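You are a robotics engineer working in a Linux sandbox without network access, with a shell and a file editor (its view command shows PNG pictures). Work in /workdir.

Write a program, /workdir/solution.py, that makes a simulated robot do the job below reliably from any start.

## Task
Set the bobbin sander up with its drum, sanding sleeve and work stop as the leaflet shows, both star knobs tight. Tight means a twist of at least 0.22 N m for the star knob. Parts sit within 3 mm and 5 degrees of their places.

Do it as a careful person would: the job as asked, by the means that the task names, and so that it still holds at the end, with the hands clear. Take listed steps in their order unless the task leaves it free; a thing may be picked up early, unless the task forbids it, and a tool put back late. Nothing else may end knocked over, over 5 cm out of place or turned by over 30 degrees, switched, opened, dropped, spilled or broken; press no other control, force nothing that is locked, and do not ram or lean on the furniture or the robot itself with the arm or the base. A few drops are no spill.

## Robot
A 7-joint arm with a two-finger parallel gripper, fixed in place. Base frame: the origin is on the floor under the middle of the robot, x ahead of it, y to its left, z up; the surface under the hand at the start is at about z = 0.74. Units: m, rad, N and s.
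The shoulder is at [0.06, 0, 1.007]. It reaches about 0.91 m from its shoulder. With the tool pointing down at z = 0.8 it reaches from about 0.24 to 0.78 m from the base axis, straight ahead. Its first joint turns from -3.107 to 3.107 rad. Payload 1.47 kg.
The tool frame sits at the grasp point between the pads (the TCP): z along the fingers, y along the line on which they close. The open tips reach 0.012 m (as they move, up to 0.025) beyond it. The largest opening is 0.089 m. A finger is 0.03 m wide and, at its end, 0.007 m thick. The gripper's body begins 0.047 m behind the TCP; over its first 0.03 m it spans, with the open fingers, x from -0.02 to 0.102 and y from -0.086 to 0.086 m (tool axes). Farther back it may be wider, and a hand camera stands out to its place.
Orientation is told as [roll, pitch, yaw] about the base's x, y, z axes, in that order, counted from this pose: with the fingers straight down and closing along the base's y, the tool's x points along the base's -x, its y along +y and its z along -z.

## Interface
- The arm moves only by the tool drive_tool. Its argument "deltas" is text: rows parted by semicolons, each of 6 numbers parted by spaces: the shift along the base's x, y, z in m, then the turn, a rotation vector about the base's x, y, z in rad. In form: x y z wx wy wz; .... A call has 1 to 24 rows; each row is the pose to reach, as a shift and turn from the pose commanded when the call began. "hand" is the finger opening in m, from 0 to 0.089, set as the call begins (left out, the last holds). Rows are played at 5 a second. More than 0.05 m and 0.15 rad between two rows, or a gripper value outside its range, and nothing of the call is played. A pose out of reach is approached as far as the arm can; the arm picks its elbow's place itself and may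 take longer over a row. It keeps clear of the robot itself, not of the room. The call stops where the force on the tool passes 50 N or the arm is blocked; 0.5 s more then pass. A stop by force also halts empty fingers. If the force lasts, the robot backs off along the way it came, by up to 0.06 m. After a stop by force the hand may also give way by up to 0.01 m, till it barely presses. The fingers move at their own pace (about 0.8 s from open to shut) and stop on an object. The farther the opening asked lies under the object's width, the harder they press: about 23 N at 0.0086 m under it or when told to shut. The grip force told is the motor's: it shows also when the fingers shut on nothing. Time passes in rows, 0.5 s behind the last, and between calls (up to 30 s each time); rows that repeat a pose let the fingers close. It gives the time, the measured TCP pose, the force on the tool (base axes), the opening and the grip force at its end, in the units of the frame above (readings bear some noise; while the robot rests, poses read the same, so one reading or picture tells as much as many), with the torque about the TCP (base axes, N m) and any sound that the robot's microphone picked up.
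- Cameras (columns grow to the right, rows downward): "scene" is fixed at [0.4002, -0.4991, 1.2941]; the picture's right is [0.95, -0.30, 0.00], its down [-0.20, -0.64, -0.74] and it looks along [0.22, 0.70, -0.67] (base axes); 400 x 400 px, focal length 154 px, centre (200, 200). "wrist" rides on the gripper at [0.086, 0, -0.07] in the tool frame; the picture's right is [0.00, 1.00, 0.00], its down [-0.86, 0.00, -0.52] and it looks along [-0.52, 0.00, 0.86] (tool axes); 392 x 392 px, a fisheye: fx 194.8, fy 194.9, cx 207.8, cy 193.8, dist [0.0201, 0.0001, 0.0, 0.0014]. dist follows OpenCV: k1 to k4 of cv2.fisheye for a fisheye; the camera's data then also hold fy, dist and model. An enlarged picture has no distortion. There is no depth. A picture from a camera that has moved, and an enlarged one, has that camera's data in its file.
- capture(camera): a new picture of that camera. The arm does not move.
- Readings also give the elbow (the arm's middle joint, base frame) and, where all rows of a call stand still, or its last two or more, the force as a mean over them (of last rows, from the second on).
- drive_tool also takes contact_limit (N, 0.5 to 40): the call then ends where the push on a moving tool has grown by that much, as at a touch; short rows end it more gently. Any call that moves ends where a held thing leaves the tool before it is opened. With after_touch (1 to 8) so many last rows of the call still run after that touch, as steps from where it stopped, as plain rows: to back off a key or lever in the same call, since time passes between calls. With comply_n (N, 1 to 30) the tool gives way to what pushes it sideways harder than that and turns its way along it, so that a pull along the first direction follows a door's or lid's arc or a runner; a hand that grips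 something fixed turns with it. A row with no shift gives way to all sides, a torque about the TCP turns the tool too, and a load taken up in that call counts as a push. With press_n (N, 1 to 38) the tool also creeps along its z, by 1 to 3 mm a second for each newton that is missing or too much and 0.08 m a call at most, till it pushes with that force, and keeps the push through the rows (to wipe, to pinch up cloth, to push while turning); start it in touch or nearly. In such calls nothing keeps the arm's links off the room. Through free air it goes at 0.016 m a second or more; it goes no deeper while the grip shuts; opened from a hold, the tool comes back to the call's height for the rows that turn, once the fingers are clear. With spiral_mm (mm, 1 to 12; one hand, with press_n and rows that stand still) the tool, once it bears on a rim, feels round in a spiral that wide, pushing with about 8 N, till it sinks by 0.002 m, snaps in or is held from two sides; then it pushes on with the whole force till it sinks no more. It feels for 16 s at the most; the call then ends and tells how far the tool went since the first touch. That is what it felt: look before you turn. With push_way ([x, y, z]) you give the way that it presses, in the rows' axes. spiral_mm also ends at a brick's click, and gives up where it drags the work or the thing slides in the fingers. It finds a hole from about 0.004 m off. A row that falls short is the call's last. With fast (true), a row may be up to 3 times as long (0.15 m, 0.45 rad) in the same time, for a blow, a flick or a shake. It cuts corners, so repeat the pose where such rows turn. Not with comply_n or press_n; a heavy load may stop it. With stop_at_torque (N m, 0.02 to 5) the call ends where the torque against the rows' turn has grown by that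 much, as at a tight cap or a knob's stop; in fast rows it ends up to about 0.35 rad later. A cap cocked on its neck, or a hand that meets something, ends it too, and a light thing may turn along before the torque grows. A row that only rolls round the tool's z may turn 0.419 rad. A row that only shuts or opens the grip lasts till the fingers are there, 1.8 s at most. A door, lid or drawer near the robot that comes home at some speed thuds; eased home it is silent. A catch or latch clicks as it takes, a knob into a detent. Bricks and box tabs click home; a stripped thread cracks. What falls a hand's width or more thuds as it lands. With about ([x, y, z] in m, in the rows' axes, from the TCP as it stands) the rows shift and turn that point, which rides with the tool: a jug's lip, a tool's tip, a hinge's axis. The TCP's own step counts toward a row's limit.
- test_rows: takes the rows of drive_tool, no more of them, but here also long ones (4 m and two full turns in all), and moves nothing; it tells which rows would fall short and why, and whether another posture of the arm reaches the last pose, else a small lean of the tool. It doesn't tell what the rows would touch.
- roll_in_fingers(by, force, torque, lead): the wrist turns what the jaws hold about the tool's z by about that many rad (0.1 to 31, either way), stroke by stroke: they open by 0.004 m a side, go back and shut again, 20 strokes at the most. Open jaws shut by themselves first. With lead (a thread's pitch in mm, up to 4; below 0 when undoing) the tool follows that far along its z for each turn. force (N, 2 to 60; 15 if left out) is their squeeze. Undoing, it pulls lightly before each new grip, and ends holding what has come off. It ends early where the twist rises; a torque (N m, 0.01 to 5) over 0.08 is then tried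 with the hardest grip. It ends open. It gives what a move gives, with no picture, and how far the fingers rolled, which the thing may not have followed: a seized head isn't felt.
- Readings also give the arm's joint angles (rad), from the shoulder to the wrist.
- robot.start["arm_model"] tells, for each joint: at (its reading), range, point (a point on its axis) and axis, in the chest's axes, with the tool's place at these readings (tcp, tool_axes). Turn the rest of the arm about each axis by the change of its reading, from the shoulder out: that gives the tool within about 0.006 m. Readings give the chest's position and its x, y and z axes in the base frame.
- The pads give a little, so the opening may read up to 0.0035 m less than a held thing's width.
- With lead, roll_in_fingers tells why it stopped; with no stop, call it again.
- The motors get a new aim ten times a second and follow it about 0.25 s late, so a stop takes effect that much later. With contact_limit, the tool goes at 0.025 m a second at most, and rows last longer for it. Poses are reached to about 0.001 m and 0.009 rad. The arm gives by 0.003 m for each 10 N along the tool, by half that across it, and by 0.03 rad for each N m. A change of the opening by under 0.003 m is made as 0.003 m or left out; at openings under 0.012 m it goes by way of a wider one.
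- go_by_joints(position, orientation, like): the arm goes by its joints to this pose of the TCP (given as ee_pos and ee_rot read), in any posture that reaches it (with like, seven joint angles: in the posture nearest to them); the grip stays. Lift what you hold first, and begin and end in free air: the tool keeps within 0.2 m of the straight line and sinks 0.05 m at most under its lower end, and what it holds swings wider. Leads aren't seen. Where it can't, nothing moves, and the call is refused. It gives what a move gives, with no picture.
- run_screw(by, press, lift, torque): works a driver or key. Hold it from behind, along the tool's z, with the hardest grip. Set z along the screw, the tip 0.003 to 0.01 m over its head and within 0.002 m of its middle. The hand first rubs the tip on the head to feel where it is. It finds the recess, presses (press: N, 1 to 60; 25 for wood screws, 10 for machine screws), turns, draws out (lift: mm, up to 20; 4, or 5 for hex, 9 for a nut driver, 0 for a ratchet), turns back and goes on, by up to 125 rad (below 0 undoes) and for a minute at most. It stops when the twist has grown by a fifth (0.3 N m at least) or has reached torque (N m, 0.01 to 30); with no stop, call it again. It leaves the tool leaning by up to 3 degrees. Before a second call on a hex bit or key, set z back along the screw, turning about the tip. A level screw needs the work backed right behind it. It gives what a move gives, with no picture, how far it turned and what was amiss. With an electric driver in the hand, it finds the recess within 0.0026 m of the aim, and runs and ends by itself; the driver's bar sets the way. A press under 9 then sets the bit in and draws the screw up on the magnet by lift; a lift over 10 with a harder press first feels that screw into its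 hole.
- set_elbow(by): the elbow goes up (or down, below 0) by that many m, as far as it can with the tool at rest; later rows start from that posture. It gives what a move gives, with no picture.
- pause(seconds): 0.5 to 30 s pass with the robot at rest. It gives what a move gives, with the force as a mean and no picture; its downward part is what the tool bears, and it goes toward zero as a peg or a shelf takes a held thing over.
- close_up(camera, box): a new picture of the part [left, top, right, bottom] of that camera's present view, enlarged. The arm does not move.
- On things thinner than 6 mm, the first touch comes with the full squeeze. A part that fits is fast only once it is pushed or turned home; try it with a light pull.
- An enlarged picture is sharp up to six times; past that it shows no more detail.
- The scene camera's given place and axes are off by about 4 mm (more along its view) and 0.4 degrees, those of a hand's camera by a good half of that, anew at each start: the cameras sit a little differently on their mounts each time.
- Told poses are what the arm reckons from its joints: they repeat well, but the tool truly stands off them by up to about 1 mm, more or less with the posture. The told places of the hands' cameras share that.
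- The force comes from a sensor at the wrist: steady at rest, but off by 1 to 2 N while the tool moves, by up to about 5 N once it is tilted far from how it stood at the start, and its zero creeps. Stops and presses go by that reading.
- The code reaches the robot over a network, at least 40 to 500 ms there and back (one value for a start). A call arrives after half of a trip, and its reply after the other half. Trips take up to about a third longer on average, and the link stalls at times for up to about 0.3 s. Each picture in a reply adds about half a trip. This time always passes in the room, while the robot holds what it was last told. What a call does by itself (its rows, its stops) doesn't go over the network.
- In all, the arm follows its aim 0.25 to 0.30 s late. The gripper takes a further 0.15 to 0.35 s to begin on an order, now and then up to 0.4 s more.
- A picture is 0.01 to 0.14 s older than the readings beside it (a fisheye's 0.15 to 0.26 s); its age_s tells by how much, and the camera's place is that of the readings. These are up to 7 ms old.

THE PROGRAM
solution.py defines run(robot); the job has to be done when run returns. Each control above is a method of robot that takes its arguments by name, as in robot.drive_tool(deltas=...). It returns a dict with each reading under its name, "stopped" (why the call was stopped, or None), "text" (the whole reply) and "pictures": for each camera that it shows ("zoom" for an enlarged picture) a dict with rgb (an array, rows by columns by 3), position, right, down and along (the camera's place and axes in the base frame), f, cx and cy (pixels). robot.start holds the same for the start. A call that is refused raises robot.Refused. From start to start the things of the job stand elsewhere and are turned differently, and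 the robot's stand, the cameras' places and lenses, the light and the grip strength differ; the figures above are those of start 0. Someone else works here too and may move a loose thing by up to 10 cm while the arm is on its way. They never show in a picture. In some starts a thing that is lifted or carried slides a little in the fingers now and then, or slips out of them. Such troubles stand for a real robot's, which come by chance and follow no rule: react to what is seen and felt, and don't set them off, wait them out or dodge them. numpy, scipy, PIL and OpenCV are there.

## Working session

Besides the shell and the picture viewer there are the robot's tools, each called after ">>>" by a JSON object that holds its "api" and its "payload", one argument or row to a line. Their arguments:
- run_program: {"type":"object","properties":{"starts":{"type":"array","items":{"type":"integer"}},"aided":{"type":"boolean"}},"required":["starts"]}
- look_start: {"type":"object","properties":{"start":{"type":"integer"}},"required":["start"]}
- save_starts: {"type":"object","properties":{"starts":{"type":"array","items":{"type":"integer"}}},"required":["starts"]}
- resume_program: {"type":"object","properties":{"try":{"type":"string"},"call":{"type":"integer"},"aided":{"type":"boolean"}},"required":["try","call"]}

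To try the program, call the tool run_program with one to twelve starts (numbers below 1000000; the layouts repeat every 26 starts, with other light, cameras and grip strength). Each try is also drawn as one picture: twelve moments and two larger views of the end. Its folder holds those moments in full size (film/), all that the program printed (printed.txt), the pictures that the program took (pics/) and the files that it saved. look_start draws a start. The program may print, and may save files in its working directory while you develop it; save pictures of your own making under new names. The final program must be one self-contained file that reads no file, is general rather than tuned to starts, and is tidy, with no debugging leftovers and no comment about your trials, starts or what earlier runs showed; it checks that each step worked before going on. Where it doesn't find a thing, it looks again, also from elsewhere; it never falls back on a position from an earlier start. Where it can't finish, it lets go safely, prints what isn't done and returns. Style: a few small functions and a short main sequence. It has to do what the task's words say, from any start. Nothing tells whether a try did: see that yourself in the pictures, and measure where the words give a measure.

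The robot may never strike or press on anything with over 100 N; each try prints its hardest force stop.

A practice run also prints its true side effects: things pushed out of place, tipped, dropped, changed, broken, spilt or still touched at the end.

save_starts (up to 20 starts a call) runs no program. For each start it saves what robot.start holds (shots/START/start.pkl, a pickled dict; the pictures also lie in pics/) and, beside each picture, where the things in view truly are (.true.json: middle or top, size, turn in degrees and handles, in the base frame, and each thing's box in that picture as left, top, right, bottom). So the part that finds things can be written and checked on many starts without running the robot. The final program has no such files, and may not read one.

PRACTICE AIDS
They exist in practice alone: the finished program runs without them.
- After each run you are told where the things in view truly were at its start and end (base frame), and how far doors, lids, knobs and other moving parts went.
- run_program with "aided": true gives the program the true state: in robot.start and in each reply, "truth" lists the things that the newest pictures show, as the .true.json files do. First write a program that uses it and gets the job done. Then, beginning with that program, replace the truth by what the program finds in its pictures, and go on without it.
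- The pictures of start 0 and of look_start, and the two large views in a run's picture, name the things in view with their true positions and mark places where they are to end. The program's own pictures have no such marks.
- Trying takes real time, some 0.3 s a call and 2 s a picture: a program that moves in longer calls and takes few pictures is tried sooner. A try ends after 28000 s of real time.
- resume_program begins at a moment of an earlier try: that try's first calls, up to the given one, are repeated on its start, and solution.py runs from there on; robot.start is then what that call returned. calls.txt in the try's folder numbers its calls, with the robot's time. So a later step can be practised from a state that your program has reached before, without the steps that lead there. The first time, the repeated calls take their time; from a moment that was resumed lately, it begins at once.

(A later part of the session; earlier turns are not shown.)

View /workdir/runs/030_start27/film.png

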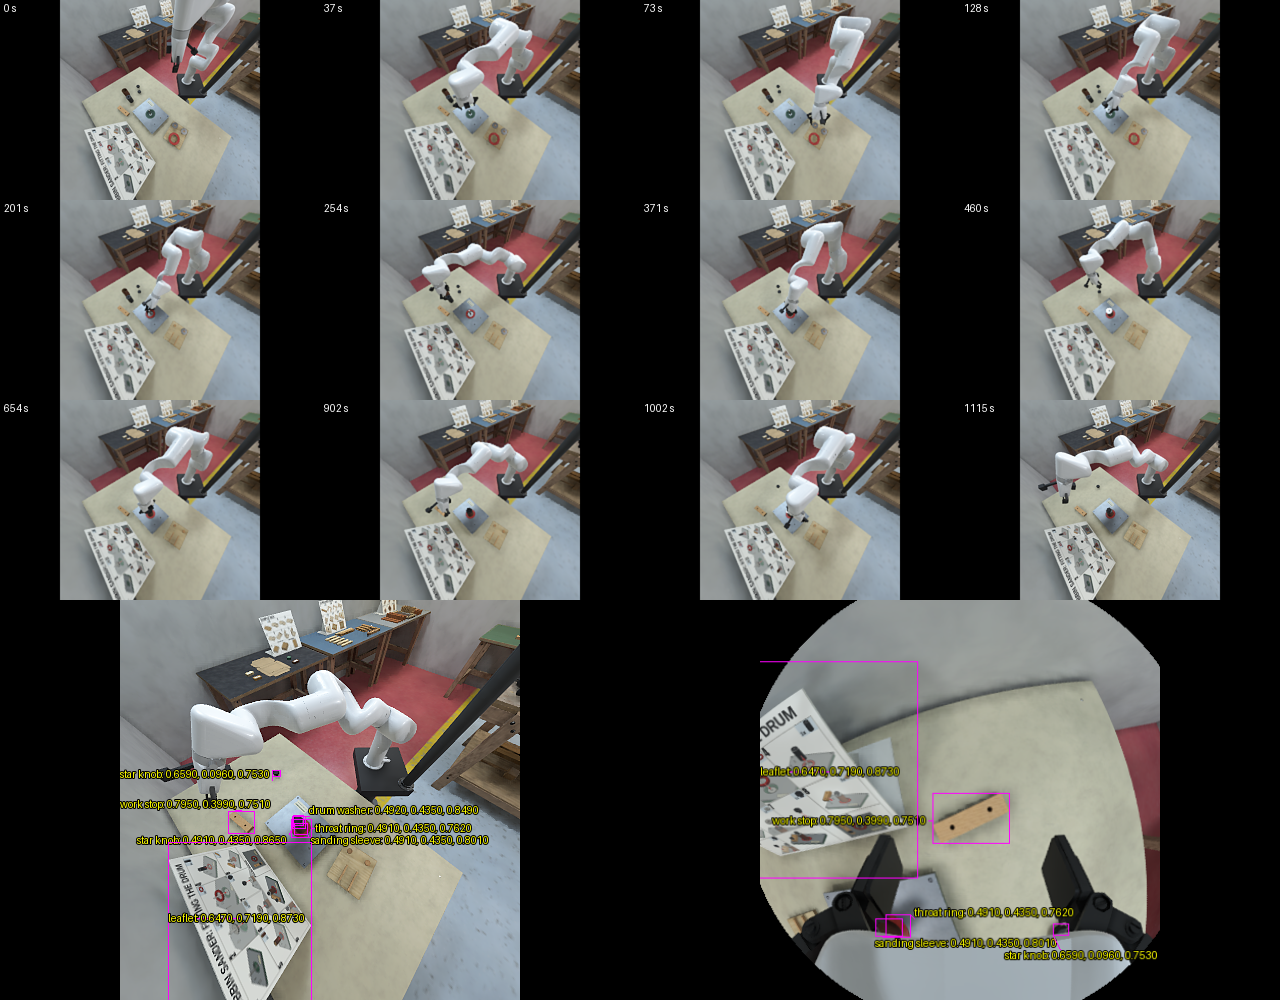

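```bash
cd /workdir && cat dev/f_take.py
```

```text
# ---------------------------------------------------------------- looking round

def lookout(sander, side):
    """A pose from which the camera overlooks the bench to one side of the sander."""
    return arm_pose(0.46, bearing(apply(sander, (0, side, 0))), 1.06, lean=0.45)


def survey(arm):
    """Finds the sander, calibrates the arm and its camera on it, and takes stock of the bench."""
    for angle in (0.35, 0.9, -0.2, 0.6, 0.1):
        arm.go_home(angle)
        views = [arm.look()]
        table = table_colour(arm.wide)
        sander = spot_sander(arm.wide, table)
        if sander is None:
            continue
        above = sander[:3, 3] + 0.19 * UP
        poses = [hand_pose(above, bearing(above) + facing, lean)
                 for facing, lean in ((0, 0.7), (1, 0), (2, 0), (0, 0), (-2, 0), (-1, 0))]
        for pose in poses + [lookout(sander, side) for side in (-0.3, 0.0, 0.27)]:
            arm.move(within_reach(pose))
            views.append(arm.look())
        fit = calibrate(views, table)
        if fit:
            arm.errors, sander = fit
            bench = Bench(table, sander, views[-3:])
            for index in (-2, -3, -1):
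                bench.update(views[index])
            return bench
    raise Trouble("the sander is not seen clearly")


def find(arm, bench, part):
    """The nearest loose part of this kind; if none is known, the arm looks round for one."""
    for side in (-0.3, 0.27, 0.0, -0.55, 0.5, None):
        things = [thing for thing in bench.loose if thing.part is part]
        if things:
            return min(things, key=lambda thing: distance(thing.pose, arm.pose))
        if side is None:
            raise Trouble(f"no {part.name} is seen")
        travel(arm, bench, lookout(bench.sander, side))
        bench.update(arm.look())


# ---------------------------------------------------------------- taking a part

# The width between the pads and the opening asked for the grip (the sleeve has to stay round); then, the best first:
# the openings for the approach, the points to grip in the part's frame, how far the pads' lowest corner goes under
# them, and the leans of the hand.
Handling = namedtuple("Handling", "width shut openings points depths leans")
HANDLING = {
    WASHER: Handling(0.054, 0.043, (0.068, 0.061), [(0, 0, 0)], (0.008, 0.002), (0.7, 0.9, 0.35, 0)),
    RING: Handling(0.0175, 0.0065, (0.034, 0.026), [(0, 0.0375, 0), (0, -0.0375, 0)], (0.002,), (0.8, 0.9, 0.35, 0)),
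    DRUM: Handling(0.048, 0.039, (0.07, 0.056), [(0, 0, 0.031)], (0.015,), (0, 0.35, 0.7, 0.9, -0.7)),
    SLEEVE: Handling(0.054, 0.05, (0.074, 0.062), [(0, 0, 0.031)], (0.015,), (0, 0.35, 0.7, 0.9, -0.7)),
    KNOB: Handling(0.035, 0.024, (0.056, 0.045), [(0, 0, 0.006)], (0.008,), (0, 0.35, 0.7, 0.9)),
    STOP: Handling(0.038, 0.027, (0.058, 0.045), [(0, 0, 0), (-0.025, 0, 0), (-0.055, 0, 0)], (0.007, -0.001),
                   (0.7, 0.35, 0.9, 0)),
}
# More holds for righting a toppled knob, each by its lean and by where the head lies in tool axes.
RIGHTING = ((1.1, (0, 0, 0.018)), (1.5, (0, 0, 0.016)), (-0.6, (0, 0, 0.019)), (-2.2, (-0.013, 0, 0.02)))
Grip = namedtuple("Grip", "hand part opening")


def pad_point(width, lean, depth):
    """The point in tool axes that lies midway across the pads, `depth` above their lowest corner."""
    sine = abs(np.sin(lean))
    run = min(0.016, depth / (2 * sine + 1e-9))
    return np.array([np.sign(lean) * (run - 0.016), 0, tip_reach(width) - (depth - run * sine) / np.cos(lean)])


def holds(part):
    """The ways to hold a part, as (cost, the hand's pose in the part's frame)."""
    way = HANDLING[part]
    for point, depth, lean in product(way.points, way.depths, way.leans):
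        hand = hand_pose((0, 0, 0), 0, lean)
        hand[:3, 3] = point - apply(hand, pad_point(way.width, lean, depth))
        yield 0.7 * way.leans.index(lean) + 3 * way.depths.index(depth) + 20 * abs(point[0]), hand
    for lean, between in RIGHTING if part is KNOB else ():
        hand = hand_pose((0, 0, 0), 0, lean)
        yield 2 + abs(lean), shifted(hand, way.points[0] - apply(hand, between))


def yaws(period):
    return [frame(turn=yaw * UP) for yaw in np.arange(0, 2 * np.pi - 0.01, period or np.pi / 18)]


def choose_hold(bench, thing, step):
    """The best grip for taking a thing, or None; if possible one in which it can be fitted without a regrip."""
    part, pose = thing
    way = HANDLING[part]
    room = Room(bench.relief(bench.others(thing)), apply(pose, part.points)[:, 2].min())
    at_sander = step.room(bench, bench.others(thing))
    ends = [pose, pose @ frame(turn=(np.pi, 0, 0))] if part in (DRUM, SLEEVE) else [pose]
    sides = [end @ yaw for end in ends for yaw in yaws(part.period if abs(pose[2, 2]) > 0.8 else 0)]
    sides = [side for side in sides if abs(side[2, 1]) < min(abs(other[2, 1]) for other in sides) + 0.12]
    choices = []
    for cost, hold in holds(part):
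        direct = step.release(bench, at_sander, hold) is not None
        for side, opening in product(sides, way.openings):
            grip = Grip(side @ hold, side, opening)
            tried = sum(np.abs(grip.hand - hand).max() < 0.25 and distance(grip.hand, hand) < 0.01
                        for hand in bench.failed_grips)
            total = cost + 6 * (not direct) + 1.5 * way.openings.index(opening) + 3 * tried
            choices.append((total, grip.hand, hand_points(way.width, opening), grip))
    best = room.best(choices)
    L("    hold", part.name, *([round(best[0], 2), arm_terms(best[1]), best[3][2:], round(reach_margin(best[1]), 3)] if best else ["NONE"]))  #D
    return best and best[3]


def close_look(arm, bench, part, pose):
    """A resting part's pose from an enlarged picture, and how well it fits. It lies level on the nearest surface
    under it, unless the picture clearly shows it to lean."""
    view = arm.zoom(apply(pose, 1.15 * part.points))
    pose = settle(view, part, pose)[0]
    gaps = apply(pose, part.points)[:, 2].min() - heights_at(bench.relief([]), apply(pose, part.bulk))
    height = pose[2, 3] - min(gaps, key=abs)
    level, quality = refine(view, part, along_sight(view, pose, [height])[0], resting_doubt(part, pose, 0.002))
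    if quality < (0.45 if part is KNOB else 0.75):
        tilted, better = leaning((arm.wide, view), part, pose)
        if better > max(0.7, quality + 0.15) and apply(tilted, part.points)[:, 2].min() > TABLE_Z - 0.002:
            return tilted, better
    return along_sight(view, level, [height])[0], quality


def over(pose):
    """The pose from which the hand goes down to this one."""
    lowest = apply(pose, hand_points(OPEN / 2))[:, 2].min()
    return within_reach(raised(pose, max(0.04, FREE_HEIGHT + 0.005 - lowest)))


def vantage(bench, thing, step):
    """A pose from which a loose part is seen well; if possible, the one over its grip. A knob is seen from straight
    above, since at a slant it looks the same whether it stands or lies."""
    grip, spot = thing.part is not KNOB and choose_hold(bench, thing, step), thing.pose[:3, 3]
    if grip and arm_terms(grip.hand)[4] > -0.3:
        return over(grip.hand)
    poses = [over(hand_pose(spot, bearing(spot) + facing, 0.6)) for facing in np.linspace(-2.4, 2.4, 9)]
    best = Room(bench.relief(bench.fitted)).best([(0, pose, hand_points(OPEN)) for pose in poses])
    return best[1] if best else raised(poses[4], 0.1)


def approach(arm, bench, step):
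    """Brings the open hand over a loose part and measures where the part lies."""
    part = step.part
    for _ in range(6):
        thing = find(arm, bench, part)
        travel(arm, bench, vantage(bench, thing, step))
        seen = [new for new in bench.update(arm.look()) if new.part is part and distance(new.pose, thing.pose) < 0.035]
        if seen:
            pose, quality = close_look(arm, bench, part, seen[0].pose)
            D("close", part, pose, quality)  #D
            if quality > 0.45:
                return Thing(part, pose)
        bench.forget(thing)
    raise Trouble(f"the {part.name} is not seen clearly")


def drag_clear(arm, bench, thing):
    """Presses the shut fingers on a part that is hemmed in, and draws it a little way onto free table."""
    points, clearance = apply(thing.pose, thing.part.bulk), bench.clearance(bench.others(thing))
    way = max(circle(0.03, count=24), key=lambda way: sum(
        np.minimum(lookup(clearance, cells(points + share * way)), 0.03).mean() for share in (0.5, 1)))
    top = np.r_[apply(thing.pose, HANDLING[thing.part].points[0])[:2], points[:, 2].max()]
    hands = [hand_pose((0, 0, 0), facing, lean) for facing in np.arange(12) * np.pi / 6 for lean in (0, 0.7)]
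    hands = [shifted(hand, top - apply(hand, pad_point(0, arm_terms(hand)[4], 0))) for hand in hands]
    room = Room(bench.relief(bench.others(thing)))
    best = room.best([(arm_terms(hand)[4] + room.strain(shifted(hand, way + 0.003 * UP), hand_points(0)),
                       raised(hand, 0.003), hand_points(0)) for hand in hands])
    if best is None:
        raise Trouble(f"the hand cannot get at the {thing.part.name}")
    travel(arm, bench, over(best[1]))
    arm.set_fingers(0)
    arm.follow([raised(best[1], 0.01), raised(best[1], -0.008)], step=0.01, contact_limit=4)
    arm.move(shifted(arm.pose, way), step=0.003, press_n=6, push_way=[0, 0, -1])
    arm.move(raised(arm.pose, 0.02))


def straddle(arm, bench, part, grip):
    """Lowers the open fingers round a part, checks that it still lies there and centres them on it."""
    if distance(arm.pose, over(grip.hand)) > 0.01 or np.linalg.norm(turn_between(arm.pose, grip.hand)) > 0.1:
        travel(arm, bench, over(grip.hand))
    arm.set_fingers(grip.opening)
    arm.follow([within_reach(raised(grip.hand, 0.04)), grip.hand], contact_limit=4)
    if distance(arm.pose, grip.hand) > 0.003:
        raise Trouble(f"the fingers touched something beside the {part.name}")
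    arm.look()
    found, quality = close_look(arm, bench, part, grip.part)
    D("between", part, found, quality)  #D
    tipped = np.linalg.norm((found - grip.part)[:3, 2])
    if quality < 0.45 or distance(found, grip.part) > 0.005 or tipped > (0.4 if part is KNOB else 0.15):
        raise Trouble(f"the {part.name} does not lie between the fingers as expected")
    arm.move(shifted(grip.hand, (found - grip.part)[:3, 3] * (1, 1, 0)), contact_limit=4)


def take(arm, bench, step):
    """Grips and lifts a loose part."""
    part, way = step.part, HANDLING[step.part]
    thing = approach(arm, bench, step)
    grip = choose_hold(bench, thing, step)
    if grip is None or len(bench.failed_grips) > 2:
        bench.failed_grips.clear()
        drag_clear(arm, bench, thing)
        raise Trouble(f"the {part.name} had to be drawn clear")
    bench.failed_grips.append(grip.hand)
    straddle(arm, bench, part, grip)
    arm.set_fingers(way.shut)
    if not max(way.shut + 0.0015, way.width - 0.005) < arm.width < way.width + 0.007:
        arm.set_fingers(grip.opening)
        raise Trouble(f"the fingers did not close on the {part.name}")
    bench.failed_grips.clear()
    bench.forget(thing)
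    arm.load, arm.hold = part, inverse(grip.part) @ grip.hand
    if arm.move(within_reach(raised(arm.pose, 0.014)), step=0.007):
        raise Trouble(f"the {part.name} was not lifted")


def release(arm):
    """Opens the fingers just enough to let go."""
    arm.set_fingers(min(arm.width + 0.009, OPEN))


def set_down(arm, bench):
    """Stands the held part on a free spot where the hand can take it in any way; a knob that is held upside down
    is laid on its side first."""
    part, things = arm.load, bench.loose + bench.fitted
    radius = np.hypot(*(SPOTS - SHOULDER)[:, :2].T)
    merit = (np.minimum(lookup(bench.clearance(things), cells(SPOTS)), 0.11)
             - 0.1 * np.linalg.norm(SPOTS - arm.position, axis=1) - np.maximum(np.abs(radius - 0.54) - 0.12, 0))
    choices = []
    for yaw, tilt in product(yaws(0), (0, 0.17, 0.57, -1.6) if part is KNOB else (0,)):
        rest = yaw @ frame(turn=(0, tilt, 0))
        rest[:3, 3] = SPOTS[merit.argmax()] - apply(rest, part.points)[:, 2].min() * UP
        choices.append((40 * abs(tilt), raised(rest @ arm.hold, 0.004), hand_points(arm.width), rest))
    best = Room(bench.relief(things)).best(choices)
    if best is None:
        raise Trouble(f"there is no room to set the {part.name} down")
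    travel(arm, bench, raised(best[1], 0.012))
    arm.move(raised(best[1], -0.012), step=0.003, contact_limit=2)
    release(arm)
    bench.loose.append(Thing(part, best[3]))
```

```bash
cd /workdir && cat dev/a_core.py dev/z_main.py; wc -l dev/*.py | tail -30
```

```text
"""Sets up the bobbin sander in the leaflet's order, guided by the wrist camera and the force sensor.

The arm finds the sander and calibrates itself on the plate's corner screws. Each part is then found by its colour
and outline, gripped, measured in the fingers, lowered over its post by feel and checked on its seat; the knobs are
screwed down to a set twist. After a mishap the step starts again from a fresh look.
"""
from collections import namedtuple
from contextlib import suppress
from functools import lru_cache
from itertools import product

import cv2
import numpy as np
from scipy.optimize import least_squares
from scipy.spatial.transform import Rotation

TABLE_Z = 0.74
SHOULDER = np.array([0.06, 0.0, 1.007])
DOWN = np.diag([-1.0, 1.0, -1.0])
UP = np.array([0.0, 0.0, 1.0])
OPEN = 0.089


class Trouble(Exception):
    """A step did not work out."""


# A picture that shows too little can also make the arithmetic on it fail.
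MISHAPS = (Trouble, ValueError, IndexError, cv2.error)


# ---------------------------------------------------------------- geometry

def frame(position=(0, 0, 0), turn=(0, 0, 0)):
    """A pose as a 4 x 4 matrix, from a position and a rotation vector or matrix."""
    pose = np.eye(4)
    pose[:3, :3] = turn if np.ndim(turn) == 2 else Rotation.from_rotvec(turn).as_matrix()
    pose[:3, 3] = position
    return pose


def apply(pose, points):
    return np.asarray(points, float) @ pose[:3, :3].T + pose[:3, 3]


def apply_all(poses, points):
    return np.einsum("kij,nj->kni", poses[:, :3, :3], points) + poses[:, None, :3, 3]


def inverse(pose):
    return np.linalg.inv(pose)


def shifted(pose, shift):
    return frame(shift) @ pose


def raised(pose, height):
    return shifted(pose, height * UP)


def nudged(pose, change):
    """A pose shifted and turned about its own origin by six numbers in the room's axes."""
    return frame(pose[:3, 3] + change[:3], Rotation.from_rotvec(change[3:]).as_matrix() @ pose[:3, :3])


def turn_between(start, goal):
    return Rotation.from_matrix(goal[:3, :3] @ start[:3, :3].T).as_rotvec()


def distance(one, other):
    return np.linalg.norm(one[:3, 3] - other[:3, 3])


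def wrap(angle):
    return (angle + np.pi) % (2 * np.pi) - np.pi


def bearing(point):
    return np.arctan2(point[1] - SHOULDER[1], point[0] - SHOULDER[0])


def hand_pose(position, facing, lean=0.0, roll=0.0):
    """The tool pointing down with its camera on the side `facing`; the fingers lean to that side."""
    return frame(position, Rotation.from_euler("xyz", [roll, lean, facing + np.pi]).as_matrix() @ DOWN)


def arm_terms(pose):
    """A hand's pose as the arm has it: radius, bearing, height, facing counted from the bearing, lean and roll."""
    roll, lean, yaw = Rotation.from_matrix(pose[:3, :3] @ DOWN).as_euler("xyz")
    angle = bearing(pose[:3, 3])
    return np.array([np.hypot(*(pose[:2, 3] - SHOULDER[:2])), angle, pose[2, 3], wrap(yaw + np.pi - angle), lean, roll])


def arm_pose(radius, angle, height, facing=0.0, lean=0.0, roll=0.0):
    position = (SHOULDER[0] + radius * np.cos(angle), SHOULDER[1] + radius * np.sin(angle), height)
    return hand_pose(position, angle + facing, lean, roll)


def circle(radius, z=0.0, count=48):
    angles = np.linspace(0, 2 * np.pi, count, endpoint=False)
    return np.c_[radius * np.cos(angles), radius * np.sin(angles), np.full(count, z)]


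def grid(*axes):
    return np.stack(np.meshgrid(*axes, indexing="ij"), -1).reshape(-1, len(axes))


# ---------------------------------------------------------------- the hand's shape, in tool axes

def tip_reach(width):
    """How far the pads reach beyond the TCP; they swing forward on their links as they close."""
    return np.sqrt(0.055 ** 2 - (width / 2 - 0.009) ** 2) - 0.03


def hand_boxes(width):
    """The fingers and the gripper's body as boxes, each given by two corners."""
    tip, half = tip_reach(width), width / 2
    finger = np.array([[[-0.016, half, tip - 0.041], [0.016, half + 0.007, tip]],
                       [[-0.009, half + 0.006, tip - 0.05], [0.009, half + 0.014, tip - 0.007]],
                       [[-0.014, half - 0.001, tip - 0.056], [0.014, half + 0.018, tip - 0.038]],
                       [[-0.014, 0.6 * half + 0.002, -0.06], [0.014, half + 0.018, tip - 0.056]],
                       [[-0.007, half, -0.085], [0.007, 0.06 + 0.3 * width, tip - 0.055]]])
    body = [[[-0.025, -0.053, -0.08], [0.025, 0.053, -0.047]], [[-0.036, -0.053, -0.15], [0.036, 0.053, -0.08]]]
    return np.concatenate([finger, np.sort(finger * (1, -1, 1), axis=1), body])


@lru_cache(maxsize=64)
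def hand_points(*widths):
    """Points on the hand at these openings, on its camera and on the wrist behind it."""
    extras = [[[-0.053, -0.03, -0.12], [-0.03, 0.03, -0.082]], [[0.075, -0.018, -0.092], [0.108, 0.018, -0.057]],
              [[0.03, -0.012, -0.12], [0.08, 0.012, -0.085]], [[-0.042, -0.042, -0.26], [0.042, 0.042, -0.15]]]
    boxes = np.unique(np.concatenate([hand_boxes(width) for width in widths] + [extras]), axis=0)
    points = []
    for low, high in boxes:
        spacing = 0.008 if high[2] > -0.1 else 0.02
        block = grid(*(np.linspace(a, b, int((b - a) / spacing) + 2) for a, b in zip(low, high)))
        points.append(block[np.any((block == low) | (block == high), axis=1)])
    return np.concatenate(points)


def joint_motions(model, reading):
    """For each joint, how a small turn of it shifts and turns all that lies beyond it, in the room's axes."""
    link, motions = frame(reading["chest position"]), []
    for point, axis, at, angle in zip(model["point"], model["axis"], model["at"], reading["joint angles"]):
        way = link[:3, :3] @ axis
        motions.append(np.r_[np.cross(apply(link, point), way), way])
        link = link @ frame(point, np.multiply(axis, angle - at)) @ inverse(frame(point))
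    return np.array(motions)


def corrected(told, motions, zeros):
    """The true pose for one that the arm reckons from joints whose zeros are off."""
    return frame(*np.split(zeros @ motions, 2)) @ told


def wrist_of(pose):
    """Where the wrist joint lies: behind the flange and off the tool's axis, toward the shoulder."""
    flange = apply(pose, (0, 0, -0.247))
    aside = np.cross(pose[:3, 2], np.cross(SHOULDER - flange, pose[:3, 2]))
    return flange + 0.076 * aside / np.linalg.norm(aside)


def arm_points(pose, points):
    """Where these points of the hand lie in the room, along with the underside of the wrist."""
    wrist = wrist_of(pose)
    return np.r_[apply(pose, points), wrist + circle(0.05, -0.035, 16), wrist + circle(0.025, -0.055, 8)]


def reach_margin(pose):
    """By how much the wrist stays short of the arm's full stretch."""
    return 0.6488 - np.linalg.norm(wrist_of(pose) - SHOULDER)


def body_margin(pose):
    """By how much the wrist stays clear of the robot's own body."""
    return np.hypot(*(wrist_of(pose) - SHOULDER)[:2]) - 0.155


def within_reach(pose):
    """The pose, drawn toward the shoulder if it is out of reach, and away from it if it is too near."""
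    outward = (pose[:3, 3] - SHOULDER) * (1, 1, 0)
    while reach_margin(pose) < 0.004:
        pose = shifted(pose, -0.003 * outward)
    while body_margin(pose) < 0:
        pose = shifted(pose, 0.01 * outward)
    return pose


# ---------------------------------------------------------------- pictures

def lookup(image, pixels):
    """The values of an image at pixel positions of any shape; 0 outside it."""
    count = pixels.size // 2
    flat = np.zeros(((count // 4096 + 1) * 4096, 2), np.float32)
    flat[:count] = pixels.reshape(-1, 2) - 0.5
    values = cv2.remap(image, flat.reshape(-1, 4096, 2), None, cv2.INTER_LINEAR)
    return values.reshape(len(flat), -1)[:count].reshape(pixels.shape[:-1] + image.shape[2:])


class View:
    """A picture of the wrist camera, with the camera's and the hand's poses."""

    def __init__(self, picture, arm):
        self.rgb = picture["rgb"].astype(np.float32)
        axes = np.array([picture["right"], picture["down"], picture["along"]]).T
        self.told = frame(picture["position"], Rotation.from_matrix(axes).as_matrix())
        self.told_hand, self.motions, self.width = arm.told, arm.motions, arm.width
        self.correct(arm.errors)
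        self.focal = np.array([picture["f"], picture.get("fy", picture["f"])])
        self.centre = np.array([picture["cx"], picture["cy"]])
        self.dist = picture["dist"] if picture.get("model") == "fisheye" else None

    def correct(self, errors):
        """Allows for the errors of the joints' seven zeros and of the camera's mount."""
        self.hand = corrected(self.told_hand, self.motions, errors[:7])
        self.pose = corrected(self.told, self.motions, errors[:7]) @ frame(errors[7:10], errors[10:13])

    @property
    def eye(self):
        return self.pose[:3, 3]

    def project(self, points):
        local = (np.asarray(points, float) - self.eye) @ self.pose[:3, :3]
        if self.dist is None:
            return local[..., :2] / np.maximum(local[..., 2:], 1e-4) * self.focal + self.centre
        across = np.hypot(local[..., 0], local[..., 1]) + 1e-12
        angle = np.arctan2(across, local[..., 2])
        bent = angle * np.polyval([*self.dist[::-1], 1], angle ** 2)
        return local[..., :2] * (bent / across)[..., None] * self.focal + self.centre

    def sample(self, image, points):
        return lookup(image, self.project(points))

    def shows(self, points):
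        """Which points lie in the picture and clear of the hand's outline."""
        pixels = self.project(points)
        clear = np.all((pixels > 3) & (pixels < len(self.rgb) - 3), axis=-1)
        if self.dist is not None:
            clear &= np.linalg.norm(pixels - self.centre, axis=-1) < 1.05 * self.focal[0]
        eye = apply(inverse(self.hand), self.eye)
        rays = apply(inverse(self.hand), points) - eye + 1e-12
        for low, high in hand_boxes(self.width):
            near, far = (low - 0.001 - eye) / rays, (high + 0.001 - eye) / rays
            clear &= np.maximum(np.minimum(near, far).max(-1), 0) > np.maximum(near, far).min(-1)
        return clear


# ---------------------------------------------------------------- the arm

class Arm:
    """The robot's controls in terms of poses, with the newest readings. While it holds a part, `load` is that part
    and `hold` the hand's pose in the part's frame."""

    def __init__(self, robot):
        self.robot = robot
        self.errors = np.zeros(13)
        self.load = self.hold = self.wide = None
        self.asked = OPEN
        self.read(robot.start)

    def read(self, reading):
        self.reading, self.width = reading, reading["grip_width"]
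        self.told = frame(reading["ee_pos"], Rotation.from_euler("xyz", reading["ee_rot"]).as_matrix() @ DOWN)
        self.motions = joint_motions(self.robot.start["arm_model"], reading)

    @property
    def pose(self):
        return corrected(self.told, self.motions, self.errors[:7])

    @property
    def position(self):
        return self.pose[:3, 3]

    def call(self, control, **arguments):
        """Runs a control; tells why it was stopped, or None."""
        try:
            self.read(getattr(self.robot, control)(**arguments))
        except self.robot.Refused as refusal:
            raise Trouble(f"the robot refused a call: {refusal}")
        stopped = self.reading["stopped"]
        if self.load and (self.width < self.asked + 0.0012 or "left the tool" in (stopped or "")):
            part, self.load = self.load, None
            raise Trouble(f"the {part.name} slipped out of the fingers")
        return stopped

    def drive(self, rows, **options):
        text = "; ".join(" ".join(f"{value:.5f}" for value in row) for row in rows)
        return self.call("drive_tool", deltas=text, **options)

    def follow(self, poses, step=0.035, **options):
        """Goes through these poses in straight lines; tells why it stopped short, or None."""
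        path, last = [], self.pose
        for pose in poses:
            way = np.r_[pose[:3, 3] - last[:3, 3], turn_between(last, pose)]
            count = int(max(np.linalg.norm(way[:3]) / step, np.linalg.norm(way[3:]) / 0.13)) + 1
            path += [nudged(last, way * (row + 1) / count) for row in range(count)]
            last = pose
        while path:
            here = self.pose
            rows = [np.r_[pose[:3, 3] - here[:3, 3], turn_between(here, pose)] for pose in path[:20]]
            stopped = self.drive(rows, **options)
            if stopped or distance(self.pose, path[len(rows) - 1]) > 0.01:
                return stopped or "it fell short"
            path = path[20:]

    def move(self, goal, **options):
        return self.follow([goal], **options)

    def go_home(self, angle):
        """Goes by the joints to a high pose at this bearing, in the arm's plain posture."""
        pose = arm_pose(0.42, angle, 1.1, lean=0.35)
        self.call("go_by_joints", position=pose[:3, 3].tolist(), like=[angle, -0.5, 0, 2.2, 0, 1.1, 0],
                  orientation=Rotation.from_matrix(pose[:3, :3] @ DOWN).as_euler("xyz").tolist())

    def set_fingers(self, width):
        self.load, self.asked = None, width
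        self.drive([np.zeros(6)] * 6, hand=width)

    def rest(self):
        """Waits until the arm has come to rest."""
        for _ in range(6):
            before = self.pose
            self.call("pause", seconds=0.5)
            if distance(before, self.pose) < 0.00025 and np.linalg.norm(turn_between(before, self.pose)) < 0.0025:
                break

    def look(self):
        self.rest()
        self.wide = View(self.robot.capture(camera="wrist")["pictures"]["wrist"], self)
        return self.wide

    def zoom(self, points):
        """An enlarged picture of what the last look showed around these points."""
        pixels = self.wide.project(points)
        middle, half = (pixels.min(0) + pixels.max(0)) / 2, np.maximum(np.ptp(pixels, axis=0) / 2 + 4, 50)
        box = np.clip(np.r_[middle - half, middle + half], 0, len(self.wide.rgb))
        picture = self.robot.close_up(camera="wrist", box=[int(round(edge)) for edge in box])
        return View(picture["pictures"]["zoom"], self)




# ---------------------------------------------------------------- the job

def run(robot):
    robot = Spy(robot)  #D
    arm, remaining = Arm(robot), list(STEPS)
    try:
        bench = survey(arm)
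        keep(arm, bench)  #D
        while remaining:
            L("STEP", remaining[0].name)  #D
            fit(arm, bench, remaining[0])
            remaining.pop(0)
        print("The sander is set up.")
    except MISHAPS as trouble:
        print(f"Stopped, as {trouble}. Not done:", ", ".join(step.name for step in remaining))
    with suppress(Trouble):
        arm.move(within_reach(raised(arm.pose, max(0, 1.02 - arm.position[2]))))
   341 dev/a_core.py
   145 dev/b_sander.py
    56 dev/base0.py
   144 dev/c_parts.py
   241 dev/d_bench.py
    49 dev/dbg.py
    95 dev/e_moves.py
     8 dev/ends.py
    26 dev/ex1.py
    27 dev/ex2.py
    29 dev/ex3.py
    72 dev/ex4.py
    10 dev/ex5.py
    16 dev/ex6.py
    33 dev/ex7.py
    32 dev/ex8.py
   245 dev/f_take.py
   249 dev/g_fit.py
    20 dev/lint.py
    37 dev/meas1.py
     9 dev/pics.py
     9 dev/show.py
    64 dev/tl.py
    12 dev/tools.py
    19 dev/z_main.py
  1988 total
```

```bash
cd /workdir && cat dev/e_moves.py dev/g_fit.py
```

```text
# ---------------------------------------------------------------- keeping clear

FREE_HEIGHT = TABLE_Z + 0.105


def widened(heights, gap):
    """A map of heights with all that stands on the table made wider by `gap`."""
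    size = 2 * round(gap / CELL) + 1
    return cv2.dilate(heights, cv2.getStructuringElement(cv2.MORPH_ELLIPSE, (size, size)))


def heights_at(heights, points):
    column, row = np.clip(cells(points).astype(int), 0, np.array(MAP_SHAPE[::-1]) - 1).T
    return heights[row, column]


def headroom(heights, points):
    """How far the lowest of these points lies above a map of heights."""
    return (points[:, 2] - heights_at(heights, points)).min()


class Room:
    """Judges poses of the hand by the arm's reach and by the room that they leave to what stands above `floor`."""

    def __init__(self, heights, floor=TABLE_Z):
        self.heights, self.tight = heights, widened(heights, 0.002)
        self.layers = [widened(heights, gap) + gap * (widened(heights, gap) > floor + 0.003)
                       for gap in (0.006, 0.012, 0.02)]

    def strain(self, pose, points):
        """0 for an easy pose, more for an awkward one, and infinite for one that cannot be taken."""
        outer, inner = reach_margin(pose), body_margin(pose)
        if min(outer, inner) < 0.004 or pose[2, 2] > -0.55:
            return np.inf
        facing, points = arm_terms(pose)[3], arm_points(pose, points)
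        if abs(facing) > 2.6 or headroom(self.tight, points) < 0.0005:
            return np.inf
        cramped = sum(cost for cost, layer in zip((2, 1, 0.3), self.layers) if headroom(layer, points) < 0)
        return cramped + 0.2 * facing ** 2 + ramp(outer, 0.02, 0.004) + ramp(inner, 0.075, 0.004)

    def best(self, choices):
        """Of (cost, pose, points, anything more), the one of least cost and strain; None if none can be taken."""
        best, least = None, np.inf
        for choice in sorted(choices, key=lambda choice: choice[0]):
            if choice[0] >= least:
                break
            total = choice[0] + self.strain(*choice[1:3])
            if total < least:
                best, least = choice, total
        return best


def route(start, goal, points, heights, low):
    """Poses that lead round the arm's base from start to goal, with the points above the map of heights.
    A `low` route rises no earlier than it has to."""
    first, last = arm_terms(start), arm_terms(goal)
    count = int(np.linalg.norm((last - first) / (0.018, 0.018 / max(first[0], last[0]), 0.1, 0.1, 0.1, 0.1))) + 2
    routes = []
    for bow in (0, 0.04, 0.08, 0.12) if count > 8 else (0,):
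        terms = np.linspace(first, last, count)
        terms[:, 0] -= np.clip(terms[:, 0] - 0.38, 0, bow * np.sqrt(np.abs(np.sin(np.linspace(0, np.pi, count)))))
        if low:
            terms[1:-1, 2] = min(first[2], last[2])
        needed = np.array([term[2] - min(0, headroom(heights, arm_points(arm_pose(*term), points))) for term in terms])
        terms[:, 2] = np.max([needed, np.r_[needed[0], needed[:-1]], np.r_[needed[1:], needed[-1]]], axis=0)
        cost = terms[:, 2].mean() + 0.15 * bow
        routes.append((cost, [within_reach(arm_pose(*term)) for term in terms]))
    return min(routes, key=lambda choice: choice[0])[1]


def fly(arm, heights, goal):
    """Lifts and opens the empty hand and takes it to a pose, above the height of all loose parts, since they may
    have been moved. Tells why it stopped short, or None."""
    poses = route(arm.pose, goal, hand_points(arm.width, OPEN), np.maximum(heights, FREE_HEIGHT), False)
    stopped = arm.width < OPEN - 0.003 and arm.move(poses[0])
    return stopped or arm.follow(poses + [goal], hand=OPEN)


def travel(arm, bench, goal):
    """Takes the hand to a pose in free air. A held part is carried slowly and low, so that it can't fall far.
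    With the hand empty, an arm whose joints have wound up goes by way of its home pose."""
    heights = widened(bench.relief(bench.loose + bench.fitted), 0.016) + 0.012
    if arm.load:
        points = np.r_[hand_points(arm.width), apply(inverse(arm.hold), arm.load.bulk)]
        stopped = arm.follow(route(arm.pose, goal, points, heights, True) + [goal], contact_limit=10)
    else:
        if max(abs(arm.reading["joint angles"][joint]) for joint in (2, 4)) > 1.1:
            fly(arm, heights, arm_pose(0.45, bearing(arm.position), 1.1, lean=0.7))
            if arm.position[2] > 1.0:
                arm.go_home(bearing(arm.position))
        stopped = fly(arm, heights, goal)
    if stopped:
        raise Trouble(f"the arm stopped on its way: {stopped}")


# ---------------------------------------------------------------- fitting a part

TWIST = 0.4
THREAD_PITCH = 1.25

# The middle of a seat, how far over it the part is seen, and the part's axis.
Sighting = namedtuple("Sighting", "centre height axis")


class Step:
    """A step of the leaflet: a part goes down over the post with this `tip` to its `seat`, both in the sander's
    frame. The fingers let go of it `drop` above the seat."""

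    def __init__(self, name, part, seat, tip, drop):
        self.name, self.part, self.seat, self.drop = name, part, frame(seat), drop
        self.entry = tip[2] + part.half[2] - seat[2]

    def room(self, bench, things):
        """The room that these things leave the hand at the seat; it works close to those on the same axis."""
        seat = bench.sander @ self.seat
        return Room(bench.relief([thing for thing in things if np.linalg.norm((thing.pose - seat)[:2, 3]) > 0.05]))

    def release(self, bench, room, hold):
        """The best (cost, hand's pose, part's seat in the sander's frame, drop) for letting go from this hold."""
        lean = arm_terms(hold)[4]
        if lean < -0.01 or (self.part is KNOB and lean > 0.01):
            return None
        points = hand_points(HANDLING[self.part].width + 0.008)
        seats = [self.seat @ yaw for yaw in yaws(np.pi if self.part is STOP else np.pi / 9)]
        drops = (self.drop, 0.07) if self.part is WASHER else (self.drop,)
        choices = [(100 * drop, raised(bench.sander @ seat @ hold, drop + 0.003), points, seat, drop)
                   for seat in seats for drop in drops
                   if reach_margin(raised(bench.sander @ seat @ hold, self.entry + 0.008)) > 0.004]
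        return room.best(choices)


STEPS = (
    Step("lower washer", WASHER, (0, 0, -0.013), SPINDLE_TIP, 0.02),
    Step("throat ring", RING, (0, 0, -0.004), SPINDLE_TIP, 0.008),
    Step("rubber drum", DRUM, (0, 0, 0.035), SPINDLE_TIP, 0.0),
    Step("sanding sleeve", SLEEVE, (0, 0, 0.035), SPINDLE_TIP, 0.0),
    Step("upper washer", WASHER, (0, 0, 0.083), SPINDLE_TIP, 0.006),
    Step("spindle's star knob", KNOB, (0, 0, 0.0995), SPINDLE_TIP, 0.008),
    Step("work stop", STOP, (0, STUD_TIP[1], 0.011), STUD_TIP, 0.0),
    Step("stud's star knob", KNOB, (*STUD_TIP[:2], 0.0355), STUD_TIP, 0.008),
)


def squeezed(part, width):
    """The look of a part between the pads: the drum and the sleeve give in the grip."""
    if part not in (DRUM, SLEEVE):
        return part
    share = min(1, (width + 0.0003) / (2 * part.half[1]))
    scale = np.array([1 + (1 - share) / 3, share, 1])
    return Part(part.name, part.count, part.colour, [piece * scale for piece in part.pieces],
                [rims * scale for rims in part.bores])


def measure_hold(arm):
    """Brings the hold up to date from the newest look and an enlarged picture; the part may have slid."""
    part = squeezed(arm.load, arm.width)
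    expected = arm.pose @ inverse(arm.hold)
    doubt = np.array([0.002, 0.002, 0.002, 0.02, 0.02, 0.03 if arm.load.period else 1e-4])
    pads = arm.pose @ frame((0, 0, tip_reach(arm.width) - 0.01))
    slides = grid(np.linspace(-0.012, 0.012, 13), np.linspace(-0.012, 0.012, 13), np.linspace(-0.3, 0.3, 13))
    slid = best_match(arm.wide, part, np.array([pads @ frame((x, 0, z), (0, turn, 0)) @ inverse(pads) @ expected
                                                for x, z, turn in slides]))
    guesses = [refine(arm.wide, part, guess, doubt)[0] for guess in (expected, slid)]
    view = arm.zoom(np.concatenate([apply(guess, part.points) for guess in guesses]))
    (pose, quality), other = (refine(view, part, guess, doubt) for guess in guesses)
    if other[1] > quality + 0.05:
        pose, quality = other
    D("held", arm.load, pose, quality, expected)  #D
    if quality < 0.5:
        raise Trouble(f"the {part.name} is not seen in the fingers")
    arm.hold = inverse(pose) @ arm.pose


def line_up(arm, bench, seat, height):
    """Steers the held part to `height` over its seat; gives the hand's pose with the part seated."""
    for _ in range(4):
        sander = sander_in(arm.look(), bench.sander)
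        measure_hold(arm)
        seated = sander @ seat @ arm.hold
        miss = np.linalg.norm((arm.pose @ inverse(arm.hold) - sander @ seat)[:2, 3])
        turn = np.linalg.norm(turn_between(arm.pose, seated))
        L("    line_up", round(miss * 1000, 2), round(turn, 3), (sander - bench.sander)[:3, 3] * 1000)  #D
        if miss < 0.0007 and turn < 0.02:
            break
        arm.move(raised(seated, height), contact_limit=4)
    return seated


def lower(arm, goal):
    """Lowers the hand by feel to a pose. Where the part catches on an edge, it tries again a little to each side.
    Tells whether it got down."""
    pattern = np.r_[[(0, 0, 0)], circle(0.001, count=6)[[0, 3, 1, 4, 2, 5]], circle(0.002, count=9)]
    tries = 0
    while tries < len(pattern):
        aim, before = shifted(goal, pattern[tries]), arm.position[2]
        if tries:
            arm.follow([raised(arm.pose, 0.002), raised(aim, before + 0.002 - aim[2, 3])])
        arm.move(aim, step=0.01, contact_limit=4)
        L("    left", round(1000 * (arm.position[2] - goal[2, 3]), 1), "try", tries, arm.reading["wrist_force"])  #D
        if arm.position[2] < goal[2, 3] + 0.004:
            return True
        goal, tries = (aim, 0) if arm.position[2] < before - 0.004 else (goal, tries + 1)
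    return False


def put_on(arm, bench, step):
    """Carries the held part to the sander, lowers it over its post and lets go."""
    room = step.room(bench, bench.loose + bench.fitted)
    choice = step.release(bench, room, arm.hold)
    if choice is None:
        raise Trouble(f"the {step.name} needs another hold")
    seat, drop = choice[3:]
    hover = step.entry + 0.008
    travel(arm, bench, raised(bench.sander @ seat @ arm.hold, hover))
    for _ in range(2):
        seated = line_up(arm, bench, seat, hover)
        if headroom(room.heights, arm_points(raised(seated, drop + 0.006), hand_points(arm.width))) < 0:
            raise Trouble(f"the {step.name} has slid too far in the fingers")
        if step.part is RING and lower(arm, raised(seated, 0.018)):
            seated = line_up(arm, bench, seat, 0.018)
            seated = shifted(seated, globals().get("ERR", (0, 0, 0)))  #D
        if lower(arm, raised(seated, drop - 0.001)):
            D("lowered", step.part, arm.pose @ inverse(arm.hold), 0, look=arm)  #D
            return release(arm)
        arm.move(raised(seated, hover), step=0.01)
    raise Trouble(f"the {step.name} does not go on")


def seen_at(view, table, step, seat):
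    """What an enlarged picture of its seat shows of a step's part; None if it is not there."""
    part = SUNK_RING if step.part is RING else step.part
    doubt = np.array([0.001, 0.001, 0.003, 0.005, 0.005, 0.1 if part.period else 1e-4])
    guesses = [seat] if part is not KNOB else [raised(seat, z) @ frame(turn=yaw * UP)
                                               for z in (0, step.drop) for yaw in (-0.39, -0.13, 0.13, 0.39)]
    pose, quality = max((refine(view, part, guess, doubt) for guess in guesses), key=lambda fit: fit[1])
    points, normals = contour(view, Part(part.name, 1, part.colour, part.pieces, []), pose)
    colour = lookup(colour_map(view, table, part.colour), view.project(apply(pose, points)) - 8 * normals).mean()
    D("check", step.part, pose, quality, seat); L("    colour", round(colour, 2))  #D
    if min(quality, colour) < 0.3 or quality + colour < 1.05 or np.linalg.norm((pose - seat)[:2, 3]) > 0.005:
        return None
    tilted, better = leaning([view], RING, seat) if step.part is RING else (pose, 0)
    L("    tilted", tilted[:3, 3] - seat[:3, 3], np.degrees(tilted[:2, 2]), better) if better else 0  #D
    askew = better > quality + 0.03 and tilted[2, 2] < np.cos(0.07)
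    return Sighting(seat[:3, 3], (tilted if askew else pose)[2, 3] - seat[2, 3], tilted[:3, 2])


def inspect(arm, bench, step):
    """Looks at a step's place from above, and from another side if its part does not show."""
    centre = apply(bench.sander, step.seat[:3, 3])
    for facing in bearing(centre) + np.array([0, 0.6]):
        travel(arm, bench, within_reach(hand_pose((*centre[:2], bench.sander[2, 3] + 0.165), facing)))
        seat = sander_in(arm.look(), bench.sander) @ step.seat
        view = arm.zoom(apply(seat, np.r_[step.part.points, 1.5 * step.part.points]))
        sighting = seen_at(view, bench.table, step, seat)
        if sighting:
            return sighting
    bench.update(arm.wide)


def press_home(arm, bench, step, sighting):
    """Presses the higher side of the ring down into its recess with the shut fingers."""
    centre = sighting.centre + step.part.half[2] * UP
    side = np.arctan2(-sighting.axis[1], -sighting.axis[0])
    facing = min(side + np.pi / 2, side - np.pi / 2, key=lambda angle: abs(wrap(angle - bearing(centre))))
    hand = hand_pose((0, 0, 0), facing, 0.8)
    hand[:3, 3] = centre - apply(hand, pad_point(0, 0.8, 0))
    outward = np.array([np.cos(side), np.sin(side), 0])
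    over_it, on_it, home = (shifted(hand, radius * outward + z * UP)
                            for radius, z in ((0.042, 0.1), (0.042, 0.012), (0.037, -0.003)))
    travel(arm, bench, raised(over_it, 0.03))
    arm.set_fingers(0)
    arm.follow([on_it, home], step=0.01, contact_limit=8)
    arm.follow([on_it, over_it])


def tighten(arm, bench, step, sighting):
    """Screws a knob down in half turns, till the twist has twice risen to TWIST."""
    centre, height, _ = sighting
    angle = bearing(centre)
    first = np.pi / 2
    if step.seat[1, 3]:
        spindle = bench.sander[:2, 3] - centre[:2]
        first = np.clip(wrap(np.arctan2(spindle[1], spindle[0]) - angle) + np.pi + 0.8, first, 2.9)
    travel(arm, bench, hand_pose(centre + 0.07 * UP, angle + first))
    arm.set_fingers(0.054)
    grip = hand_pose(centre + (height + 0.023) * UP, angle + first)
    arm.move(grip, step=0.01, contact_limit=4)
    if distance(arm.pose, grip) > 0.004:
        raise Trouble(f"the fingers touched something beside the {step.name}")
    for _ in range(24):
        stops = 0
        while "torque asked" in (arm.call("roll_in_fingers", by=np.pi, torque=TWIST, lead=THREAD_PITCH) or ""):
            stops += 1
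            if stops == 2:
                L("    strokes", _)  #D
                return
        height = max(0, height - THREAD_PITCH / 2000)
        arm.follow([hand_pose(centre + (height + 0.023) * UP, angle + facing)
                    for facing in np.linspace(arm_terms(arm.pose)[3], first, 4)], hand=0.054)
    raise Trouble(f"the {step.name} does not get tight")


def carry_out(arm, bench, step, afresh):
    """One attempt at a step. After a mishap it first looks whether the part has got onto its post."""
    sighting = None if afresh else inspect(arm, bench, step)
    if not sighting:
        take(arm, bench, step)
        put_on(arm, bench, step)
        sighting = inspect(arm, bench, step)
    if sighting and step.part in (RING, KNOB):
        (press_home if step.part is RING else tighten)(arm, bench, step, sighting)
        sighting = inspect(arm, bench, step)
    if not sighting or sighting.height > 0.005:
        raise Trouble(f"the {step.name} is not on its seat")


def let_go(arm, bench):
    """Frees the hand after a mishap: a part that it still holds is stood on the table."""
    try:
        if arm.load:
            set_down(arm, bench)
    except MISHAPS:
        if arm.load:
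            arm.load = None
            arm.move(raised(arm.pose, -0.2), step=0.005, contact_limit=3)
            release(arm)


def fit(arm, bench, step):
    """Does a step of the leaflet, with fresh attempts after mishaps."""
    for attempt in range(12):
        try:
            carry_out(arm, bench, step, attempt == 0)
            bench.fitted.append(Thing(step.part, bench.sander @ step.seat))
            return
        except MISHAPS as trouble:
            print(f"Trying again, as {trouble}.")
            L("TROUBLE", trouble); T(arm)  #D
            let_go(arm, bench)
    raise Trouble(f"the {step.name} could not be fitted")
```

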